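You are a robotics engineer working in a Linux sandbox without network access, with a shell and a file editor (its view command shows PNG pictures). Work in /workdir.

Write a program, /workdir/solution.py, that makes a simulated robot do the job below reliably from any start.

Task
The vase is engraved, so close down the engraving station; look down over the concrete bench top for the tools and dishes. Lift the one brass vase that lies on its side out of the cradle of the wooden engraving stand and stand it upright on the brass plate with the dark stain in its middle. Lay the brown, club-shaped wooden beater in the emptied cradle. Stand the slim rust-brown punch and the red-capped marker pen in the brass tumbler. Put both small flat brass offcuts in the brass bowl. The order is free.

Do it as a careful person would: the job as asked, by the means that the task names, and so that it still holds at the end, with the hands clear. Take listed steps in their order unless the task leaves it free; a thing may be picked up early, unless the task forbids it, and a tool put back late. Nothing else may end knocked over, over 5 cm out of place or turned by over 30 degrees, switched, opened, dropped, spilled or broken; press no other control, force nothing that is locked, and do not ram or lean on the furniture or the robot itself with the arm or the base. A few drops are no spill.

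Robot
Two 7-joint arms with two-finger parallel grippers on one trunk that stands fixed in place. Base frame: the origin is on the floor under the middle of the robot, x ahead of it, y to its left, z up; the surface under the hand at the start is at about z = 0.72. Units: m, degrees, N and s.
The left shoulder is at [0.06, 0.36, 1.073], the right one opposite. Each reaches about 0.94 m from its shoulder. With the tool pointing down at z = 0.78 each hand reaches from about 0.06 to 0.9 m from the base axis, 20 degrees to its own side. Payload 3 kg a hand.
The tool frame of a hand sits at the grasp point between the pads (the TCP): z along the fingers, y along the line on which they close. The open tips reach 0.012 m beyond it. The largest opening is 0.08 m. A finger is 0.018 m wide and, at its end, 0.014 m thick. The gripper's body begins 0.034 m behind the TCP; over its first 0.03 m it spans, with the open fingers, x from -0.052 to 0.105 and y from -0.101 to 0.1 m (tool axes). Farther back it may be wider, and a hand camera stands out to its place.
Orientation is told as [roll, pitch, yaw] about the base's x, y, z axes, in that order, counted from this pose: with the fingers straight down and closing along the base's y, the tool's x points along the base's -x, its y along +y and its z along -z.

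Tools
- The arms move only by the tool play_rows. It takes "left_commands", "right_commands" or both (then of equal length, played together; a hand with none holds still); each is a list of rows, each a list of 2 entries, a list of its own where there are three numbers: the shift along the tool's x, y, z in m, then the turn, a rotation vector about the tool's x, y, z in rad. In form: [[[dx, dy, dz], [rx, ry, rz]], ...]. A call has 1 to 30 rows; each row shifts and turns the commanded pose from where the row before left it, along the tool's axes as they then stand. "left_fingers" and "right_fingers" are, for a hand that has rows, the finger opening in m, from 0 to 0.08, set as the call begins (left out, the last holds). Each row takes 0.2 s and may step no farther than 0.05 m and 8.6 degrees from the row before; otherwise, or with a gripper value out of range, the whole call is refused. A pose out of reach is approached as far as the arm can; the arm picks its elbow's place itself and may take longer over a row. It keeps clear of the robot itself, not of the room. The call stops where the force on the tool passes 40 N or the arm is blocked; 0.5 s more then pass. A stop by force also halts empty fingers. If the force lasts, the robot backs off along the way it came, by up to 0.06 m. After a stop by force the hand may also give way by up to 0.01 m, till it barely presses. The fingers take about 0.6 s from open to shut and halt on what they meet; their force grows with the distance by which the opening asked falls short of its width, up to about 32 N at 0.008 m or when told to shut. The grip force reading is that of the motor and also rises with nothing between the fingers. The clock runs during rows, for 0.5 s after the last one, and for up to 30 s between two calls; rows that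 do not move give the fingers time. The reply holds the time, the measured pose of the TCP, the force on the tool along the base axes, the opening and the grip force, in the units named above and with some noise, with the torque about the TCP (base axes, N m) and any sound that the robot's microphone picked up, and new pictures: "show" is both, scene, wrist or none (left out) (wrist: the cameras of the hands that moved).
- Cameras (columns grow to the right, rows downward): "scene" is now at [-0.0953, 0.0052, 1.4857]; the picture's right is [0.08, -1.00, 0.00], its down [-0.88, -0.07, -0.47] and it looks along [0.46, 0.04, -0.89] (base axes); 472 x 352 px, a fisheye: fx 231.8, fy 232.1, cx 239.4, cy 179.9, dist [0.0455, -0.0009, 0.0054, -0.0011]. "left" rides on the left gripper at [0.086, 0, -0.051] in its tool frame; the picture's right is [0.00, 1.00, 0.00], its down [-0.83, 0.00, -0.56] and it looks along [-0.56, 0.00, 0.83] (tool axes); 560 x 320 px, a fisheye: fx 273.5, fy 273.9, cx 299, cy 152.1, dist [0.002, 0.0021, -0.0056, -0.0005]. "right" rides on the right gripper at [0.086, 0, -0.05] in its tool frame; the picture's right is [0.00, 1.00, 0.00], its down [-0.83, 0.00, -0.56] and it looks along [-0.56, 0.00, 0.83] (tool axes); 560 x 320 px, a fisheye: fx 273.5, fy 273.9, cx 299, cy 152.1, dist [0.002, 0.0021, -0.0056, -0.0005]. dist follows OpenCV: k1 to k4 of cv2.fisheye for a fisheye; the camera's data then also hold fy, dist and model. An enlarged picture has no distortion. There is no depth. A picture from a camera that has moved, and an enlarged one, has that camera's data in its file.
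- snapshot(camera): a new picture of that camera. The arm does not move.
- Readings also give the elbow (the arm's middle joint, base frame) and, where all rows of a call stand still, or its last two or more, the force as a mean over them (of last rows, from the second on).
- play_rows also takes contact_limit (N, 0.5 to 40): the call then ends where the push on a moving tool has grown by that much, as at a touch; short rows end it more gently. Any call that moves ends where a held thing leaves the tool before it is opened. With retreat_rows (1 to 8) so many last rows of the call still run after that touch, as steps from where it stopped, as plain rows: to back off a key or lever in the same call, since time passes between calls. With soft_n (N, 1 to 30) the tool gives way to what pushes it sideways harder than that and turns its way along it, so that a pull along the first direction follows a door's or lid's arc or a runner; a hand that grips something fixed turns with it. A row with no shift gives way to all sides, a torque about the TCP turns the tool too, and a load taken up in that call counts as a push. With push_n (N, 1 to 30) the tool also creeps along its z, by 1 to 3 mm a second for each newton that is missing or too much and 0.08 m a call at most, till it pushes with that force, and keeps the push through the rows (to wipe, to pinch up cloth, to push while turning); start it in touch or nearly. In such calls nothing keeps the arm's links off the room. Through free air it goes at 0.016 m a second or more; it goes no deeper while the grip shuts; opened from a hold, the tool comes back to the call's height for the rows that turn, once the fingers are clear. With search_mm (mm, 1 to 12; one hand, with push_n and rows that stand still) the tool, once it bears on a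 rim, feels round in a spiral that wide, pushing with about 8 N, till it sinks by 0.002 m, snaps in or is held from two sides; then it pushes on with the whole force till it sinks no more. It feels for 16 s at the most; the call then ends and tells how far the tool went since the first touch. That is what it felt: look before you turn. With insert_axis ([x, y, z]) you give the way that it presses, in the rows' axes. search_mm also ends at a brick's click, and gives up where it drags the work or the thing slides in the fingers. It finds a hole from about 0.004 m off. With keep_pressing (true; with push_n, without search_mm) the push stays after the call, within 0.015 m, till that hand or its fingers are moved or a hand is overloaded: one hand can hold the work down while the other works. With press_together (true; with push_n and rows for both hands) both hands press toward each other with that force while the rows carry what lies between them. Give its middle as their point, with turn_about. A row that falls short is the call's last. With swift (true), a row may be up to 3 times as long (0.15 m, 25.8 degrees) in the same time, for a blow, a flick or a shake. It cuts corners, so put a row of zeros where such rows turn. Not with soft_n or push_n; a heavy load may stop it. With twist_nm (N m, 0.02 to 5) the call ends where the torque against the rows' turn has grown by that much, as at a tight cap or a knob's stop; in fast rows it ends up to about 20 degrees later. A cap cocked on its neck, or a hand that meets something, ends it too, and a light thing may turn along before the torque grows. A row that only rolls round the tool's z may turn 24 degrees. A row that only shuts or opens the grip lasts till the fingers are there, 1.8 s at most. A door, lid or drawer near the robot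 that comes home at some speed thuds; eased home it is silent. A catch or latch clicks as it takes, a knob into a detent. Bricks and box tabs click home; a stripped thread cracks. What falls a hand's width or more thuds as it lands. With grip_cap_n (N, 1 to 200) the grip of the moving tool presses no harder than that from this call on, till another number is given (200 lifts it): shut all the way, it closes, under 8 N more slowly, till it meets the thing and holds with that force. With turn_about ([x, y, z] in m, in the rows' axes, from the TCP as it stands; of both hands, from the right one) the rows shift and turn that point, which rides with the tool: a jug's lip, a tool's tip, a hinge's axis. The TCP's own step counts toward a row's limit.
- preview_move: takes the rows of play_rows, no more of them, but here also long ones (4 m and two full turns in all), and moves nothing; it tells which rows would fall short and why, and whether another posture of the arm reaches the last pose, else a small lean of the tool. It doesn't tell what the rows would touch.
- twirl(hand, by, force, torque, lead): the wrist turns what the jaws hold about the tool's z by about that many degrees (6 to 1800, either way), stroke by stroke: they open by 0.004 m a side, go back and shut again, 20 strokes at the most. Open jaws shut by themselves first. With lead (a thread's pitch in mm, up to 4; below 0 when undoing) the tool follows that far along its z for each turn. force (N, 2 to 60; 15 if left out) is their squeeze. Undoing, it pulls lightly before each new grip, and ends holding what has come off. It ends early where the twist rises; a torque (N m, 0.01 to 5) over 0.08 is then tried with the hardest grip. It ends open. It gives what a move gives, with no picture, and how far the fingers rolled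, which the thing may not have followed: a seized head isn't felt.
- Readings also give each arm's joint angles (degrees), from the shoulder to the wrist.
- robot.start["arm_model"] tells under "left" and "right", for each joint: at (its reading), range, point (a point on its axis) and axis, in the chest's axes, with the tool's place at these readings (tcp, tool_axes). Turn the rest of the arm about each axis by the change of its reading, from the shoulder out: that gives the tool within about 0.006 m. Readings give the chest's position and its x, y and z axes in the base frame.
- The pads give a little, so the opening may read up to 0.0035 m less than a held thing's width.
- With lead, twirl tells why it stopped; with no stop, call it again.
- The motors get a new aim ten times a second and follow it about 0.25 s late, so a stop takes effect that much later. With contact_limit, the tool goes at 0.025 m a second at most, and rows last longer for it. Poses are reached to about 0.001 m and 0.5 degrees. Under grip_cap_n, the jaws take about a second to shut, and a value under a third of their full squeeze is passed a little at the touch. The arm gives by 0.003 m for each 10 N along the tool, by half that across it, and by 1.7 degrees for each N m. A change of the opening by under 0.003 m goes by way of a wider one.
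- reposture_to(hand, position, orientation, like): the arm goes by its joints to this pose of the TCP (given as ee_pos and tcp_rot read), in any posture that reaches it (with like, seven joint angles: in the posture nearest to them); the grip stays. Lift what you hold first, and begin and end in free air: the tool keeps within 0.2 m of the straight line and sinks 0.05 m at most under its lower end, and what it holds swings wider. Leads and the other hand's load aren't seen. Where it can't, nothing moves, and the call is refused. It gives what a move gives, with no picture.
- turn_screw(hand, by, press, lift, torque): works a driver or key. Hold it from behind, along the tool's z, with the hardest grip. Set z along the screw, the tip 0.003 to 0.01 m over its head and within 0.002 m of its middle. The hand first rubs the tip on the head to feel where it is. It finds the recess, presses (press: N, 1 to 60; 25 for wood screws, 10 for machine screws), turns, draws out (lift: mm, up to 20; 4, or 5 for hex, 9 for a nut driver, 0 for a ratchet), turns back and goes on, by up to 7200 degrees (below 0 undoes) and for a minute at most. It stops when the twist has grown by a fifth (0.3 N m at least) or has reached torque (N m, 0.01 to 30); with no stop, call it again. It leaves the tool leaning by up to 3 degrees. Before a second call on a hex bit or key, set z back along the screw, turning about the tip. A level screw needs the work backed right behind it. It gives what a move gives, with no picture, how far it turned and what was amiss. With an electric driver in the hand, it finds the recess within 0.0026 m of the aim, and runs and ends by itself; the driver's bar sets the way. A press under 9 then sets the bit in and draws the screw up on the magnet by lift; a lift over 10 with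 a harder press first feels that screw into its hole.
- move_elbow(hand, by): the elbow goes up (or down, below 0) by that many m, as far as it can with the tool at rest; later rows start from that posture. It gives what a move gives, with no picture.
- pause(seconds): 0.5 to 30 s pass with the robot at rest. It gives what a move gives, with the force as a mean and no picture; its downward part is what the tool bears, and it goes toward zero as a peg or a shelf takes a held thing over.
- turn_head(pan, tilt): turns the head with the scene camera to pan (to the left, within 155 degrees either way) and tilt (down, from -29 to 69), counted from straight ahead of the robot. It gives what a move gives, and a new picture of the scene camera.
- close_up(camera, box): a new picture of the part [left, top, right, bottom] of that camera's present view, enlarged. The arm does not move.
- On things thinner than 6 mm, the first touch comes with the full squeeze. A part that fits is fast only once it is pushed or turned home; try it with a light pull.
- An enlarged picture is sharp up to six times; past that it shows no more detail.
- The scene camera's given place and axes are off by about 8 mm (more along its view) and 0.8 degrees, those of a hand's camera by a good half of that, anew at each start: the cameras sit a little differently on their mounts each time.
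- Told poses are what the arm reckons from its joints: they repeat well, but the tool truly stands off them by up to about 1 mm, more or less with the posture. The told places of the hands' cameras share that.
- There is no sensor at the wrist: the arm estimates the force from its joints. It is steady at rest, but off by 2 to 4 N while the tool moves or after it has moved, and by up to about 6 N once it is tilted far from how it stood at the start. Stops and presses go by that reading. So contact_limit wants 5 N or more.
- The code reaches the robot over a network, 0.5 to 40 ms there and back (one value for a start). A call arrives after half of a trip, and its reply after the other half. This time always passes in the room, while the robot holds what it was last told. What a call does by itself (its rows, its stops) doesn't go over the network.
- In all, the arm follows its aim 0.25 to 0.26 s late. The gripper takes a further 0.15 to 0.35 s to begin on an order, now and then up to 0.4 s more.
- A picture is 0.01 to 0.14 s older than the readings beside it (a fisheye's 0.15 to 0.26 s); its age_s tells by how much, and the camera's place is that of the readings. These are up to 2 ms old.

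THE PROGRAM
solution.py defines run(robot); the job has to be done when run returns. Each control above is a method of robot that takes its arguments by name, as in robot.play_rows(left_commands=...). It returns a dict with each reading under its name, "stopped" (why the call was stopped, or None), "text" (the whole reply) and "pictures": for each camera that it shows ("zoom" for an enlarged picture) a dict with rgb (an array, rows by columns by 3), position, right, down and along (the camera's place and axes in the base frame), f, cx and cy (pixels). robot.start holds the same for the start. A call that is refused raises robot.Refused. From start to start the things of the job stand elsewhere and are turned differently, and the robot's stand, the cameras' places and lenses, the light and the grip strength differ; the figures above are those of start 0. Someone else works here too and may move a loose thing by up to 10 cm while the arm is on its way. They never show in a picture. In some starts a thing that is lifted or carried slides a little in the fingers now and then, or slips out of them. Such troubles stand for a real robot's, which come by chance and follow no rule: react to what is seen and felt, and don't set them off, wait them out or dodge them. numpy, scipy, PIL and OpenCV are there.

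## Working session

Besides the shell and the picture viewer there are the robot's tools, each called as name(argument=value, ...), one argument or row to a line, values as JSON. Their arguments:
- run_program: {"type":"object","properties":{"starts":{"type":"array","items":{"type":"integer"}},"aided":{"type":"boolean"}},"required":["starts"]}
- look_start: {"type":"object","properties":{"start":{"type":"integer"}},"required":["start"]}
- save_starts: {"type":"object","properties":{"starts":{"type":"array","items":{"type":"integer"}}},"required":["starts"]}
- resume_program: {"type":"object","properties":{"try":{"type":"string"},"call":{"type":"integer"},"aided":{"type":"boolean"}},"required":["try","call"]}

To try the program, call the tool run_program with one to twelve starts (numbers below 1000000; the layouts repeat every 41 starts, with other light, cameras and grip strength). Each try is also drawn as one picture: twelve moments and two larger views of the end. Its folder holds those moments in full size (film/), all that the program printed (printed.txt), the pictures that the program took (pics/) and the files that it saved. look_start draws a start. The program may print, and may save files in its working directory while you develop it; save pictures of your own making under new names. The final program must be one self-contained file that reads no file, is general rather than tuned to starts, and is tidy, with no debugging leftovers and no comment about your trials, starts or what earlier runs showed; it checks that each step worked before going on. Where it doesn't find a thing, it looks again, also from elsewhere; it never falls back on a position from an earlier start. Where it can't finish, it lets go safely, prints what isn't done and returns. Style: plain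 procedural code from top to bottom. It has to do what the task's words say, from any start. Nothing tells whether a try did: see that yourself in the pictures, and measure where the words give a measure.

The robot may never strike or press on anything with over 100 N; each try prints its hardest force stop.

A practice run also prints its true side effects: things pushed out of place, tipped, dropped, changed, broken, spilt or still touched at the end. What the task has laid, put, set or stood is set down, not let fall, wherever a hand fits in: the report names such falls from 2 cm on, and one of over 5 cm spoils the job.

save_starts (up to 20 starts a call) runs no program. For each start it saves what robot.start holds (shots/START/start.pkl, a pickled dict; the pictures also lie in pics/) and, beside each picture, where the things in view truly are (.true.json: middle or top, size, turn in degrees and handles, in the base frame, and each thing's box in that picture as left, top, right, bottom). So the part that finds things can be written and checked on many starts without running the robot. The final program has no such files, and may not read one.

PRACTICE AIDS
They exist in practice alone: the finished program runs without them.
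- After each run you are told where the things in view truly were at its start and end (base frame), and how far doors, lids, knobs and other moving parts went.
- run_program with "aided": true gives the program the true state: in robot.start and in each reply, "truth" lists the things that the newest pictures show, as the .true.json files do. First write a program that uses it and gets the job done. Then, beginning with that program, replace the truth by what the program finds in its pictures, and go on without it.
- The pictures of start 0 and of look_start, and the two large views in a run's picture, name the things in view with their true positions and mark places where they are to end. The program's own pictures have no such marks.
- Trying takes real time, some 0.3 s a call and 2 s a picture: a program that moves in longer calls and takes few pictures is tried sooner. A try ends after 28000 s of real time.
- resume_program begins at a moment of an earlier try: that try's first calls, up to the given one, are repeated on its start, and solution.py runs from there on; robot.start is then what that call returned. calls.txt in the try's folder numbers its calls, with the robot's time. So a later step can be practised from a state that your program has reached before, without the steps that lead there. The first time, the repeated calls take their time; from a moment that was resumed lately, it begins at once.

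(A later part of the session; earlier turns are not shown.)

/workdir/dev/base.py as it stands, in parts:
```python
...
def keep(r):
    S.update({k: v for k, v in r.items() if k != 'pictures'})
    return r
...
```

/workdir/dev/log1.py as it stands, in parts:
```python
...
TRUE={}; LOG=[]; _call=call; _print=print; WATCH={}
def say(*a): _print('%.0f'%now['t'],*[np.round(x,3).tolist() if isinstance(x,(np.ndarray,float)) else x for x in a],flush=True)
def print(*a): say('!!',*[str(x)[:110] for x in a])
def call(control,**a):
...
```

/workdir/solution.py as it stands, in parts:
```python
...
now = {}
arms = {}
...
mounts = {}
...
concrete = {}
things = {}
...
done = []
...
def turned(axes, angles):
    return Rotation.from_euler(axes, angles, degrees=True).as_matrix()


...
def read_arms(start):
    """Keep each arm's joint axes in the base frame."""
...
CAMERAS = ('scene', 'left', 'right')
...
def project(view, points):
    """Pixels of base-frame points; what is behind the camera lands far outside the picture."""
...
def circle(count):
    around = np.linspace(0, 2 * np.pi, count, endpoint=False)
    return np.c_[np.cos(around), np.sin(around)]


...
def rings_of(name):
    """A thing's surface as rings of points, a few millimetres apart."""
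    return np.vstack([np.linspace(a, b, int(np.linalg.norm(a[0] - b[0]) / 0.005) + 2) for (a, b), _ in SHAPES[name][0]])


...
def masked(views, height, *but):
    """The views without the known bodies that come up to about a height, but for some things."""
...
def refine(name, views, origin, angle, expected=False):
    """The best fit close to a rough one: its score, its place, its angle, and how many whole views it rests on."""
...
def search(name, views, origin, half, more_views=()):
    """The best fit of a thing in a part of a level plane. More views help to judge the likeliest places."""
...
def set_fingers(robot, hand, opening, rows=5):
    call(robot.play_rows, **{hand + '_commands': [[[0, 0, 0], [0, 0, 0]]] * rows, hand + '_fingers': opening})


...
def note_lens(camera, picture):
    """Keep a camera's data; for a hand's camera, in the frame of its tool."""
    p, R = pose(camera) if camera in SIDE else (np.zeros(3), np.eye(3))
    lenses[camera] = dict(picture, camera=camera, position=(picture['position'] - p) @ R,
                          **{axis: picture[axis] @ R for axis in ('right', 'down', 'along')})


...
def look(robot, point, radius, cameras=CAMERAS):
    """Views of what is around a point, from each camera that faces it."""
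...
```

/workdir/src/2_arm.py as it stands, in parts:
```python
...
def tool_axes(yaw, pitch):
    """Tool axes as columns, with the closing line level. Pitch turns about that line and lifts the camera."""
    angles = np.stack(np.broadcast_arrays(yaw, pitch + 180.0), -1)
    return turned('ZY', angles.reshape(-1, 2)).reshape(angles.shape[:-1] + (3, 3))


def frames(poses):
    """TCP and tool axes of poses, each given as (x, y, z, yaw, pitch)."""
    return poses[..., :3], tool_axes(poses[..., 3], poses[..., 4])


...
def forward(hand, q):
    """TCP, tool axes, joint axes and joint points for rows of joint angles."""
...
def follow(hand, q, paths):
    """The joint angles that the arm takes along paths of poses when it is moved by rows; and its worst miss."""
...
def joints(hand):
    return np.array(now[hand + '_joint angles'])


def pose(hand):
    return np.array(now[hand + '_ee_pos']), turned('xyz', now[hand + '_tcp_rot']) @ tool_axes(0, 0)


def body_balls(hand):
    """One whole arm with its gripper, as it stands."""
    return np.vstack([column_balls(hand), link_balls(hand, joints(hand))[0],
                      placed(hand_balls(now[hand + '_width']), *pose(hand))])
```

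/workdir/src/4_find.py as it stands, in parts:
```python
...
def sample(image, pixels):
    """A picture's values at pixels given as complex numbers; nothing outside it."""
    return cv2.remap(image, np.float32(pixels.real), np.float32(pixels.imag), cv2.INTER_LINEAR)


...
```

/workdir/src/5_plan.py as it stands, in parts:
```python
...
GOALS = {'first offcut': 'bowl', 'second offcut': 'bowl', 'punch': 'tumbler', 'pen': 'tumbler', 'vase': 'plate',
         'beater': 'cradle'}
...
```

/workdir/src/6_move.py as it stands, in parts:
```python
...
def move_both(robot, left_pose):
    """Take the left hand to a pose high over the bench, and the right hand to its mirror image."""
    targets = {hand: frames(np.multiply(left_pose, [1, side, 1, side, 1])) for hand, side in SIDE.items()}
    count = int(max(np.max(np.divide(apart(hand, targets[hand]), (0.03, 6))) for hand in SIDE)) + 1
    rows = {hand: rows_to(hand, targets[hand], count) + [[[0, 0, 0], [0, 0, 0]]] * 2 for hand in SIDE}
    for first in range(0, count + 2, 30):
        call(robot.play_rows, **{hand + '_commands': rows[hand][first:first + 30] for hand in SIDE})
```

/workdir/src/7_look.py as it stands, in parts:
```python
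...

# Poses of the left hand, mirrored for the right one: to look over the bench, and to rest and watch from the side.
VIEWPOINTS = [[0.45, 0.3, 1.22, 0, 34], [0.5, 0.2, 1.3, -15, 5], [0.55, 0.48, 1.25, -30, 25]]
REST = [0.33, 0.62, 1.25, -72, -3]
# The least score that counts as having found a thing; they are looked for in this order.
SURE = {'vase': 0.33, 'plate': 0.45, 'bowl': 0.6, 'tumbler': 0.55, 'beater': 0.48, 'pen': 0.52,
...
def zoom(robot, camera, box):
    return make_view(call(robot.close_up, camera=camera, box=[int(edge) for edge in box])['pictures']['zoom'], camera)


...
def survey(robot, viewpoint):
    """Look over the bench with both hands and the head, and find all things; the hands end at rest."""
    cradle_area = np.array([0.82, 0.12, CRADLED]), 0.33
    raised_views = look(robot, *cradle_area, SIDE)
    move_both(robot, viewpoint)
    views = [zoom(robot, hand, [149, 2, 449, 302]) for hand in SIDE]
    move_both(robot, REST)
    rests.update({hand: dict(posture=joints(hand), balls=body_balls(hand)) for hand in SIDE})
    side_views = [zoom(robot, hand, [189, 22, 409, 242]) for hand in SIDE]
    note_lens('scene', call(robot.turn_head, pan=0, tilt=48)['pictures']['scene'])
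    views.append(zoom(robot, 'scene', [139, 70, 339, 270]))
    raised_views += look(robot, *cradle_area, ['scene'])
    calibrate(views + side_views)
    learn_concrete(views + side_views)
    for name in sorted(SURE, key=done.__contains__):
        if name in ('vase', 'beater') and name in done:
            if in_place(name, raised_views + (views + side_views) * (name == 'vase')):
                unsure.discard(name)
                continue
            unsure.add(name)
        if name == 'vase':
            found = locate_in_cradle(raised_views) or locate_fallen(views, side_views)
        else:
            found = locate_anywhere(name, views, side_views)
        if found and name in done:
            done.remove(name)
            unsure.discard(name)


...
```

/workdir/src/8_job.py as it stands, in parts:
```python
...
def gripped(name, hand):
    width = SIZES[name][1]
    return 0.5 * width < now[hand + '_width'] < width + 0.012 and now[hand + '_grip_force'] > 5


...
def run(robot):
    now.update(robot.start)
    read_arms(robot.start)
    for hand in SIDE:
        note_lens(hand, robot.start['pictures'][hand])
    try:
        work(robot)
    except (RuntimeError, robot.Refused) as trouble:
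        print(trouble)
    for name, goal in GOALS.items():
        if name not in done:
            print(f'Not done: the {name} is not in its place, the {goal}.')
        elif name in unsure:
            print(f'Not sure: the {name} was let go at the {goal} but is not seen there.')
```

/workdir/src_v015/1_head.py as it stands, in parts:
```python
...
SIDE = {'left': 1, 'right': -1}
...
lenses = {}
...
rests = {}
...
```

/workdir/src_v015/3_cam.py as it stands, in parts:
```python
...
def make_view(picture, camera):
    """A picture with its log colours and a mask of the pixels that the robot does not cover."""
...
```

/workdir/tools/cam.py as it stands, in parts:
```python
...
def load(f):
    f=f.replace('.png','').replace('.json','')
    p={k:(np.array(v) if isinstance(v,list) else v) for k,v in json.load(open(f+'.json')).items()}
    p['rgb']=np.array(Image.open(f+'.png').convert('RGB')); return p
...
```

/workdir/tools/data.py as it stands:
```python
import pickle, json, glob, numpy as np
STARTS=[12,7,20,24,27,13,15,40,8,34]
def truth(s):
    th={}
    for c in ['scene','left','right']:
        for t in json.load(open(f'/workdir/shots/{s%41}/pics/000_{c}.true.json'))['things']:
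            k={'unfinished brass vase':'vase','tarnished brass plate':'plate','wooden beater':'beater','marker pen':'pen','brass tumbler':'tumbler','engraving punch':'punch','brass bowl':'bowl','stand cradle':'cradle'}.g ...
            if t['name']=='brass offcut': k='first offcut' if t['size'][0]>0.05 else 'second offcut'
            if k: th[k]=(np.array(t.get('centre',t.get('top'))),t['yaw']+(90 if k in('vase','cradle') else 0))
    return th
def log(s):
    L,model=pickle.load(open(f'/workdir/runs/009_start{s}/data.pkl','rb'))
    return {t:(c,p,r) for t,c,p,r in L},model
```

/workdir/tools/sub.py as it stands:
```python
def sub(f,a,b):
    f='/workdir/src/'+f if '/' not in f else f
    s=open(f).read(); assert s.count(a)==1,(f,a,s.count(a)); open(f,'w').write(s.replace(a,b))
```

View /tmp/a.png

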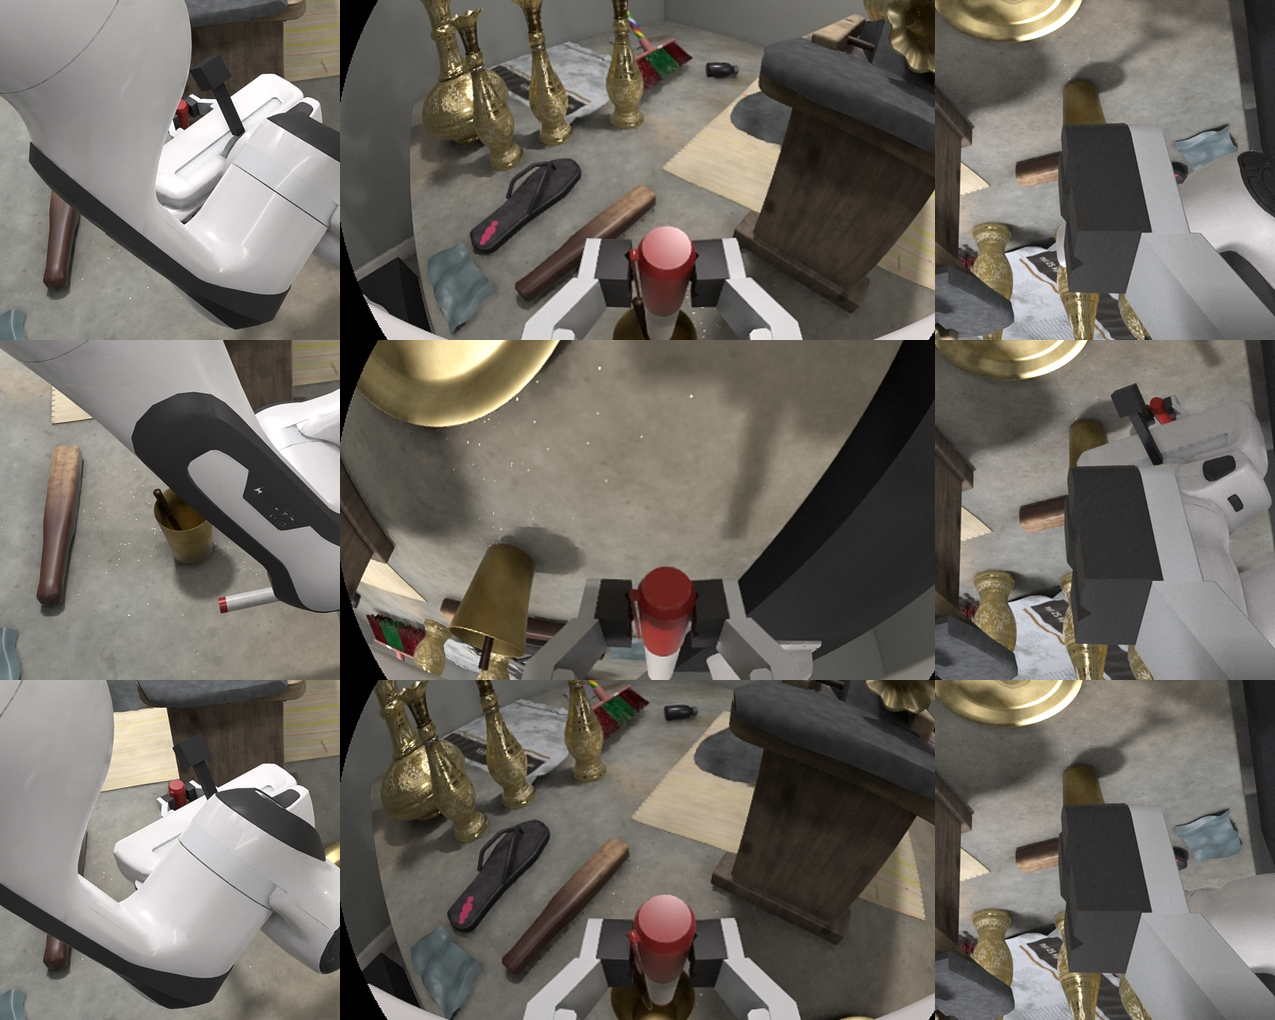

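```bash
cd /workdir && cat > dev/e7.py <<'E'

def work(robot):
    pass
def run(robot):
    now.update(robot.start); read_arms(robot.start)
    for c in CAMERAS: note_lens(c, call(robot.snapshot,camera=c)['pictures'][c])
    V=look(robot,np.array([0.433,0.142,0.815]),0.2)
    pickle.dump((V,dict(now,pictures=None),arms,TRUE),open('v.pkl','wb'))
E
cat src/*.py dev/log1.py dev/e7.py > solution.py; grep -c "goal unseen" runs/01[5-7]*/printed.txt | grep -v ":0"; grep -h "goal unseen" runs/01[5-7]*/printed.txt | awk '{print $4}' | sort | uniq -c
```

```text
runs/015_start128/printed.txt:5
runs/015_start129/printed.txt:8
     13 pen
```

resume_program(
  try="018_start200",
  call=213,
  aided=true,
)

```text
start 200: the program ran to its end; ended at 421 s after 7 calls; force stops 0; side effects: marker is still touched; picture: runs/021_start200/film.png
truly, at the start (base frame, m): unfinished brass vase middle [0.777, 0.11, 1.067], turned -77.0 degrees; tarnished brass plate middle [0.47, -0.12, 0.73], turned -90.0 degrees; wooden beater middle [0.469, 0.327, 0.736], turned -172.0 degrees; stand cradle top [0.777, 0.11, 1.03], turned -77.0 degrees; marker pen middle [0.233, 0.056, 0.729], turned -81.0 degrees; brass tumbler middle [0.434, 0.144, 0.768], turned 148.0 degrees; engraving stand middle [0.782, 0.107, 0.889], turned -90.0 degrees; engraving punch middle [0.291, 0.057, 0.724], turned -91.0 degrees; brass offcut middle [0.291, -0.092, 0.724], turned 63.0 degrees; brass bowl middle [0.292, -0.333, 0.745], turned -26.0 degrees; brass offcut middle [0.424, -0.438, 0.724], turned -79.0 degrees; rail nut middle [0.734, 0.03, 1.019], turned to 0.0 degrees (shut 0.0, open 1440.0)
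truly, at the end (base frame, m): unfinished brass vase middle [0.777, 0.11, 1.067], turned -77.0 degrees; tarnished brass plate middle [0.47, -0.12, 0.73], turned -90.0 degrees; wooden beater middle [0.469, 0.327, 0.736], turned -172.0 degrees; marker pen middle [0.306, 0.02, 0.829], turned -77.0 degrees; brass tumbler middle [0.433, 0.143, 0.768], turned 147.0 degrees; engraving stand middle [0.782, 0.107, 0.889], turned -90.0 degrees; engraving punch middle [0.438, 0.163, 0.78], turned -108.0 degrees; brass offcut middle [0.292, -0.33, 0.74], turned 11.0 degrees; brass bowl middle [0.292, -0.333, 0.745], turned -26.0 degrees; brass offcut middle [0.29, -0.333, 0.732], turned -8.0 degrees; crumpled grey film middle [0.259, 0.398, 0.726], its own corners [[0.216, 0.476, 0.72], [0.221, 0.317, 0.724], [0.312, 0.344, 0.722], [0.291, 0.46, 0.731]], 100% lying open
truly, parts that move: rail nut turns from 0 (shut) to 1440 (open) degrees: 0 at the start, 0 to 0 on the way, 0 at the end; rail nut turns from 0 (shut) to 1440 (open) degrees: 0 at the start, 0 to 0 on the way, 0 at the end; rail nut turns from 0 (shut) to 1440 (open) degrees: 0 at the start, 0 to 0 on the way, 0 at the end
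```

```bash
cd /workdir && cat src/*.py > solution.py; cat tools/lib.py; cat > /tmp/t1.py <<'E'
exec(open('/workdir/tools/lib.py').read())
import pickle
from PIL import Image
V,N,A,T=pickle.load(open('/workdir/runs/021_start200/v.pkl','rb')); now.update(N); arms.update(A)
st,L=pickle.load(open('/workdir/runs/020_start200/log.pkl','rb')); m=[e for e in L if e[0]=='mark'][1]
things.update(m[2]); mounts.update(m[4]); concrete.update(m[5]); print({k:(v*[1e3,1e3,1e3,57,57,57]).round(1) for k,v in mounts.items()})
print(things['tumbler'][0], things['vase'][0])
things['pen']=np.array(T['pen']['centre']),turned('z',T['pen']['yaw'])
things['punch']=np.array([0.438,0.163,0.78]),turned('y',80); done[:]=['punch']
c=things['tumbler'][0]
for sub in ([0],[1],[2],[0,1],[0,2],[0,1,2]):
    v=[V[i] for i in sub]; r=search('tumbler',v,c,(0.125,0.125)); e=refine('tumbler',masked(v,c[2],'tumbler'),c,0,True); e2=refine('tumbler',v,c,0,True)
    print(sub,'%.2f'%r[0],(r[1]-c).round(3),'%.2f'%r[3],'| exp %.2f %.2f'%(e[0],e[3]),(e[1]-c).round(3),'| unmasked %.2f %.2f'%(e2[0],e2[3]))
M=masked(V,c[2],'tumbler'); ims=[]
for v in M:
    im=v['rgb'].copy(); im[v['free']==0]//=3
    for p in project(v,np.vstack(rings_of('tumbler'))[::7]+c): cv2.circle(im,tuple(int(x) for x in p),1,(0,255,0),-1)
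    ims.append(cv2.resize(im,None,fx=380/im.shape[0],fy=380/im.shape[0]))
Image.fromarray(np.hstack(ims)).save('/tmp/a.png')
E
python /tmp/t1.py
```

```text
import glob, sys
sys.path.insert(0,'/workdir/tools')
for _f in sorted(glob.glob('/workdir/src/*.py')): exec(compile(open(_f).read(),_f,'exec'))
import data, pickle, time, json
from PIL import Image
np.set_printoptions(precision=3,suppress=True,linewidth=200)
{'scene': array([ 9. , -2.1, -1.3,  0.5, -0.5,  0.3]), 'left': array([-1.9,  6.8,  6.5,  0.1,  0.2,  0.4]), 'right': array([-1.8, -6.1,  5. ,  0.1, -0.2, -0. ])}
[0.433 0.144 0.815] [0.778 0.111 1.067]
[0] 0.14 [-0.046 -0.021  0.   ] 0.42 | exp 0.12 0.19 [ 0.004 -0.001  0.   ] | unmasked 0.12 0.19
[1] 0.12 [-0.124 -0.136  0.   ] 0.40 | exp 0.00 0.00 [-0.012 -0.012  0.   ] | unmasked 0.00 0.00
[2] 0.10 [0.088 0.065 0.   ] 0.33 | exp 0.00 0.00 [ 0.012 -0.001  0.   ] | unmasked 0.00 0.00
[0, 1] 0.14 [-0.046 -0.021  0.   ] 0.42 | exp 0.12 0.19 [ 0.004 -0.001  0.   ] | unmasked 0.12 0.19
[0, 2] 0.14 [-0.046 -0.021  0.   ] 0.42 | exp 0.12 0.19 [ 0.004 -0.001  0.   ] | unmasked 0.12 0.19
[0, 1, 2] 0.14 [-0.046 -0.021  0.   ] 0.42 | exp 0.12 0.19 [ 0.004 -0.001  0.   ] | unmasked 0.12 0.19
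```

View /tmp/a.png

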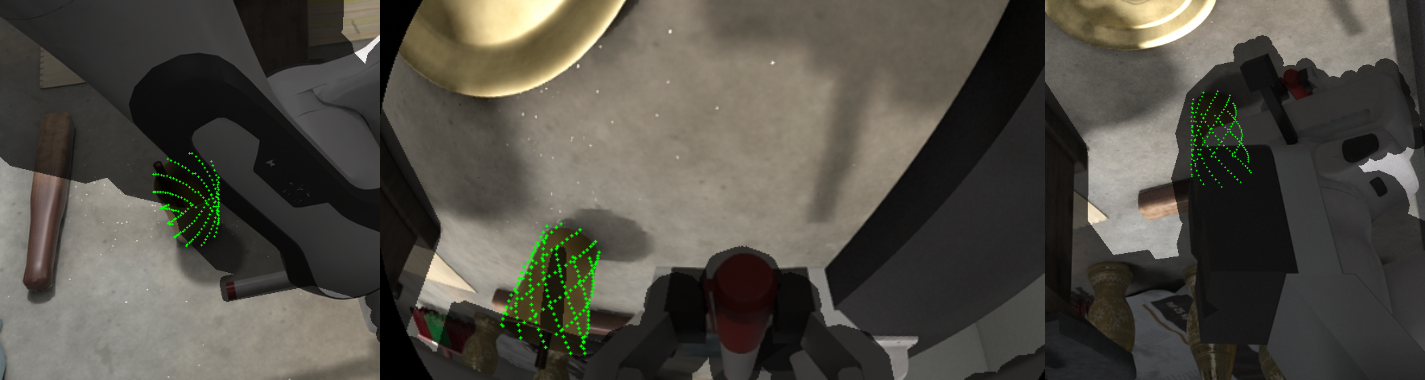

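```bash
cd /workdir && cat > tools/vis.py <<'E'
"""visibility of the goal / thing from the idle camera for several rest poses"""
exec(open('/workdir/tools/lib.py').read())
POSES={'old':REST,'p-22':[0.33,0.62,1.25,-72,-22],'p-22 y-80':[0.36,0.6,1.22,-80,-22],'low':[0.36,0.6,1.15,-80,-28],'hi':[0.36,0.58,1.3,-80,-18]}
res={k:[] for k in list(POSES)+['scene','own']}; lim={}
for f in sorted(glob.glob('/workdir/runs/01[567]*/log.pkl')):
    st,L=pickle.load(open(f,'rb')); read_arms(st); now.clear(); now.update(st); mounts.clear()
    for h in SIDE: note_lens(h,st['pictures'][h])
    pend=None
    for e in L:
        if e[0]=='call':
            now.update(e[2])
            if 'pan' in e[1]: note_lens('scene',e[2]['pictures']['scene'])
            continue
        if e[1][0]!='goal' or e[1][4] or GOALS[e[1][1]]=='cradle': continue
        name,hand=e[1][1:3]; idle='left' if hand=='right' else 'right'; g=GOALS[name]; c=e[2][g][0]
        R_=rings_of(g); pts=np.vstack([R_[0],R_[-1]])+c; keep=dict(now)
        def frac(cam):
            lens=lenses[cam]; p,R=pose(cam) if cam in SIDE else (np.zeros(3),np.eye(3))
            v=make_view(dict(lens,position=p+R@lens['position'],**{a:R@lens[a] for a in('right','down','along')}),cam)
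            return sample(v['free'],(project(v,pts)@[1,1j])[None]).mean()
        res['scene'].append((g,frac('scene'))); res['own'].append((g,frac(hand)))
        for k,P in POSES.items():
            s=SIDE[idle]; path=np.linspace(np.multiply(REST,[1,s,1,s,1]),np.multiply(P,[1,s,1,s,1]),6)
            q=follow(idle,np.array(keep[idle+'_joint angles'])[None],path[None])[0][0,-1]; p,R,_,_=forward(idle,q); lim[k]=q.round()
            now.update({idle+'_joint angles':q,idle+'_ee_pos':p[0],idle+'_tcp_rot':Rotation.from_matrix(R[0]@tool_axes(0,0)).as_euler('xyz',degrees=True)})
            res[k].append((g,frac(idle))); now.update(keep)
for k,v in res.items():
    print(k,lim.get(k,''))
    for g in('tumbler','bowl','plate'):
        x=np.array([f for n,f in v if n==g]); tot=x+np.array([f for n,f in res['scene'] if n==g])+np.array([f for n,f in res['own'] if n==g])
        print('   ',g,len(x),'mean %.2f  <0.5: %d'%(x.mean(),(x<0.5).sum()),' total<0.8: %d'%(tot<0.8).sum() if k in POSES else '')
E
python tools/vis.py
```

```text
old [  0. -39. -31. 122. -16.  93. -98.]
    tumbler 63 mean 0.68  <0.5: 19  total<0.8: 4
    bowl 47 mean 0.80  <0.5: 2  total<0.8: 0
    plate 20 mean 0.80  <0.5: 3  total<0.8: 0
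p-22 [   4.  -37.  -41.  118.   -2.   97. -102.]
    tumbler 63 mean 0.99  <0.5: 0  total<0.8: 0
    bowl 47 mean 0.87  <0.5: 0  total<0.8: 0
    plate 20 mean 1.00  <0.5: 0  total<0.8: 0
p-22 y-80 [   8.  -35.  -42.  121.   -2.   93. -107.]
    tumbler 63 mean 1.00  <0.5: 0  total<0.8: 0
    bowl 47 mean 0.88  <0.5: 0  total<0.8: 0
    plate 20 mean 1.00  <0.5: 0  total<0.8: 0
low [   9.  -35.  -49.  129.    1.   86. -111.]
    tumbler 63 mean 1.00  <0.5: 0  total<0.8: 0
    bowl 47 mean 0.92  <0.5: 0  total<0.8: 0
    plate 20 mean 1.00  <0.5: 0  total<0.8: 0
hi [   8.  -34.  -36.  110.   -1.  102. -103.]
    tumbler 63 mean 0.98  <0.5: 0  total<0.8: 0
    bowl 47 mean 0.80  <0.5: 2  total<0.8: 0
    plate 20 mean 1.00  <0.5: 0  total<0.8: 0
scene 
    tumbler 63 mean 0.68  <0.5: 17 
    bowl 47 mean 0.48  <0.5: 23 
    plate 20 mean 0.88  <0.5: 2 
own 
    tumbler 63 mean 0.15  <0.5: 62 
    bowl 47 mean 0.92  <0.5: 0 
    plate 20 mean 0.00  <0.5: 20 
```

```bash
cd /workdir && grep -H "TRUE MOVE\|TARGET MOVE\|MOVED" runs/01[2-7]*/printed.txt | sed 's#runs/##; s#/printed.txt##; s/_start/_/' | awk '{k=$1; sub(/:.*/,"",k); if ($0 ~ /, -?0.0\] ?[0-9]*$/) print}' | cut -c1-75 | tr '\n' ';' | cut -c1-3500
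```

```text
015_129:156 TRUE MOVE tumbler [-0.041, -0.043, 0.0] 0;015_129:157 TRUE MOVE tumbler [-0.014, -0.014, 0.0] 0;015_156:120 TARGET MOVE second offcut [0.062, -0.049, 0.0];016_132:770 TRUE MOVE punch [-0.012, 0.01, 0.0] 89;016_141:448 TRUE MOVE plate [-0.021, 0.007, 0.0] 0;017_132:396 TRUE MOVE plate [-0.009, 0.001, 0.0] 0;017_138:269 TRUE MOVE tumbler [0.025, -0.051, 0.0] 0;017_140:604 TARGET MOVE vase [0.083, -0.065, 0.0];017_149:464 TRUE MOVE plate [0.002, -0.008, 0.0] 0;017_150:479 TARGET MOVE pen [0.078, 0.047, 0.0];
```

```bash
cd /workdir && python - <<'E'
exec(open('tools/sub.py').read())
sub('7_look.py', """# Poses of the left hand, mirrored for the right one: to look over the bench, and to rest and watch from the side.
VIEWPOINTS = [[0.45, 0.3, 1.22, 0, 34], [0.5, 0.2, 1.3, -15, 5], [0.55, 0.48, 1.25, -30, 25]]
REST = [0.33, 0.62, 1.25, -72, -3]
""", """# Poses of the left hand, mirrored for the right one: to look over the bench from above and from the side,
# and to rest and watch the other hand, with the fingers out of the line of sight.
VIEWPOINTS = [[0.45, 0.3, 1.22, 0, 34], [0.5, 0.2, 1.3, -15, 5], [0.55, 0.48, 1.25, -30, 25]]
SIDE_VIEWPOINT = [0.33, 0.62, 1.25, -72, -3]
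REST = [0.33, 0.62, 1.25, -72, -22]
""")
sub('7_look.py', """    move_both(robot, REST)
    rests.update({hand: dict(posture=joints(hand), balls=body_balls(hand)) for hand in SIDE})
    side_views = [zoom(robot, hand, [189, 22, 409, 242]) for hand in SIDE]
""", """    move_both(robot, SIDE_VIEWPOINT)
    side_views = [zoom(robot, hand, [189, 22, 409, 242]) for hand in SIDE]
    move_both(robot, REST)
    rests.update({hand: dict(posture=joints(hand), balls=body_balls(hand)) for hand in SIDE})
""")
E
python - <<'E'
exec(open('/workdir/tools/lib.py').read())
# does the rest posture drift over repeated surveys, and is the cradle in view from the rest pose?
st,L=pickle.load(open('/workdir/runs/020_start200/log.pkl','rb')); read_arms(st); now.update(st)
for hand,s in SIDE.items():
    q=joints(hand)[None]; p,R=pose(hand); cur=np.r_[p,0,0]
    for k in range(7):
        for P in (VIEWPOINTS[k%3],SIDE_VIEWPOINT,REST):
            P=np.multiply(P,[1,s,1,s,1]); c,w=follow(hand,q,np.linspace(cur,P,14)[None]); q=c[:,-1]; cur=P
        print(hand,k,q[0].round(),w.round(4))
    note_lens(hand,st['pictures'][hand]); lens=lenses[hand]
    for P in (SIDE_VIEWPOINT,REST):
        p,R=frames(np.multiply(P,[1,s,1,s,1])); v=dict(lens,position=p+R@lens['position'],**{a:R@lens[a] for a in('right','down','along')})
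        print(project(v,np.array([[0.82,0.12,1.067],[0.78,0.41,1.067],[0.88,-0.04,1.067]])).round().tolist())
E
```

```text
left 0 [ 11. -42. -45. 118.  -6.  97. -97.] [0.]
left 1 [   6.  -39.  -42.  118.   -3.   97. -100.] [0.]
left 2 [   6.  -39.  -42.  118.   -3.   97. -100.] [0.]
left 3 [   2.  -36.  -40.  118.   -1.   97. -103.] [0.]
left 4 [  -3.  -34.  -37.  118.    1.   97. -106.] [0.]
left 5 [  -3.  -34.  -37.  118.    1.   97. -106.] [0.]
left 6 [  -7.  -32.  -34.  118.    3.   97. -108.] [0.]
[[413.0, 311.0], [479.0, 253.0], [398.0, 328.0]]
[[408.0, 237.0], [477.0, 192.0], [393.0, 251.0]]
right 0 [ 11. -42. -45. 118.  -6.  97. -97.] [0.]
right 1 [   7.  -39.  -43.  118.   -4.   97. -100.] [0.]
right 2 [   7.  -39.  -42.  118.   -3.   97. -100.] [0.]
right 3 [   2.  -36.  -40.  118.   -1.   97. -103.] [0.]
right 4 [  -2.  -34.  -37.  118.    1.   97. -106.] [0.]
right 5 [  -3.  -34.  -37.  118.    1.   97. -106.] [0.]
right 6 [  -7.  -32.  -34.  118.    3.   97. -108.] [0.]
[[228.0, 335.0], [273.0, 352.0], [186.0, 319.0]]
[[232.0, 255.0], [274.0, 269.0], [191.0, 244.0]]
```

```bash
cd /workdir && python - <<'E'
exec(open('tools/sub.py').read())
sub('8_job.py', "print(f'Not done: the {name} is not in its place, the {goal}.')", "print(f'Not done: the {name} has not been put in its place, the {goal}.')")
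E
cat > dev/drop2.py <<'E'

# ---- dev: lose the pen twice in mid-carry
_travel=travel; DROP={}
def travel(robot,hand,course):
    if not DROP:
        g=np.random.default_rng(int(abs(robot.start['left_ee_pos'][0]*1e4+robot.start['right_ee_pos'][1]*1e5))+5)
        DROP.update(g=g,at=[g.uniform(0,0.3),g.uniform(0.2,0.95)])
    if WATCH.get('name')=='pen' and DROP['at'] and gripped('pen',hand):
        _travel(robot,hand,course[:max(1,int(DROP['at'].pop()*len(course)))])
        say('DROP',pose(hand)[0]); set_fingers(robot,hand,0.035,rows=5); set_fingers(robot,hand,0,rows=5)
        say('lies',TRUE['pen']['centre'],TRUE['pen']['yaw']); raise RuntimeError('test drop')
    _travel(robot,hand,course)
E
cat src/*.py dev/log1.py dev/drop2.py > solution.py
```

```text
(no output)
```

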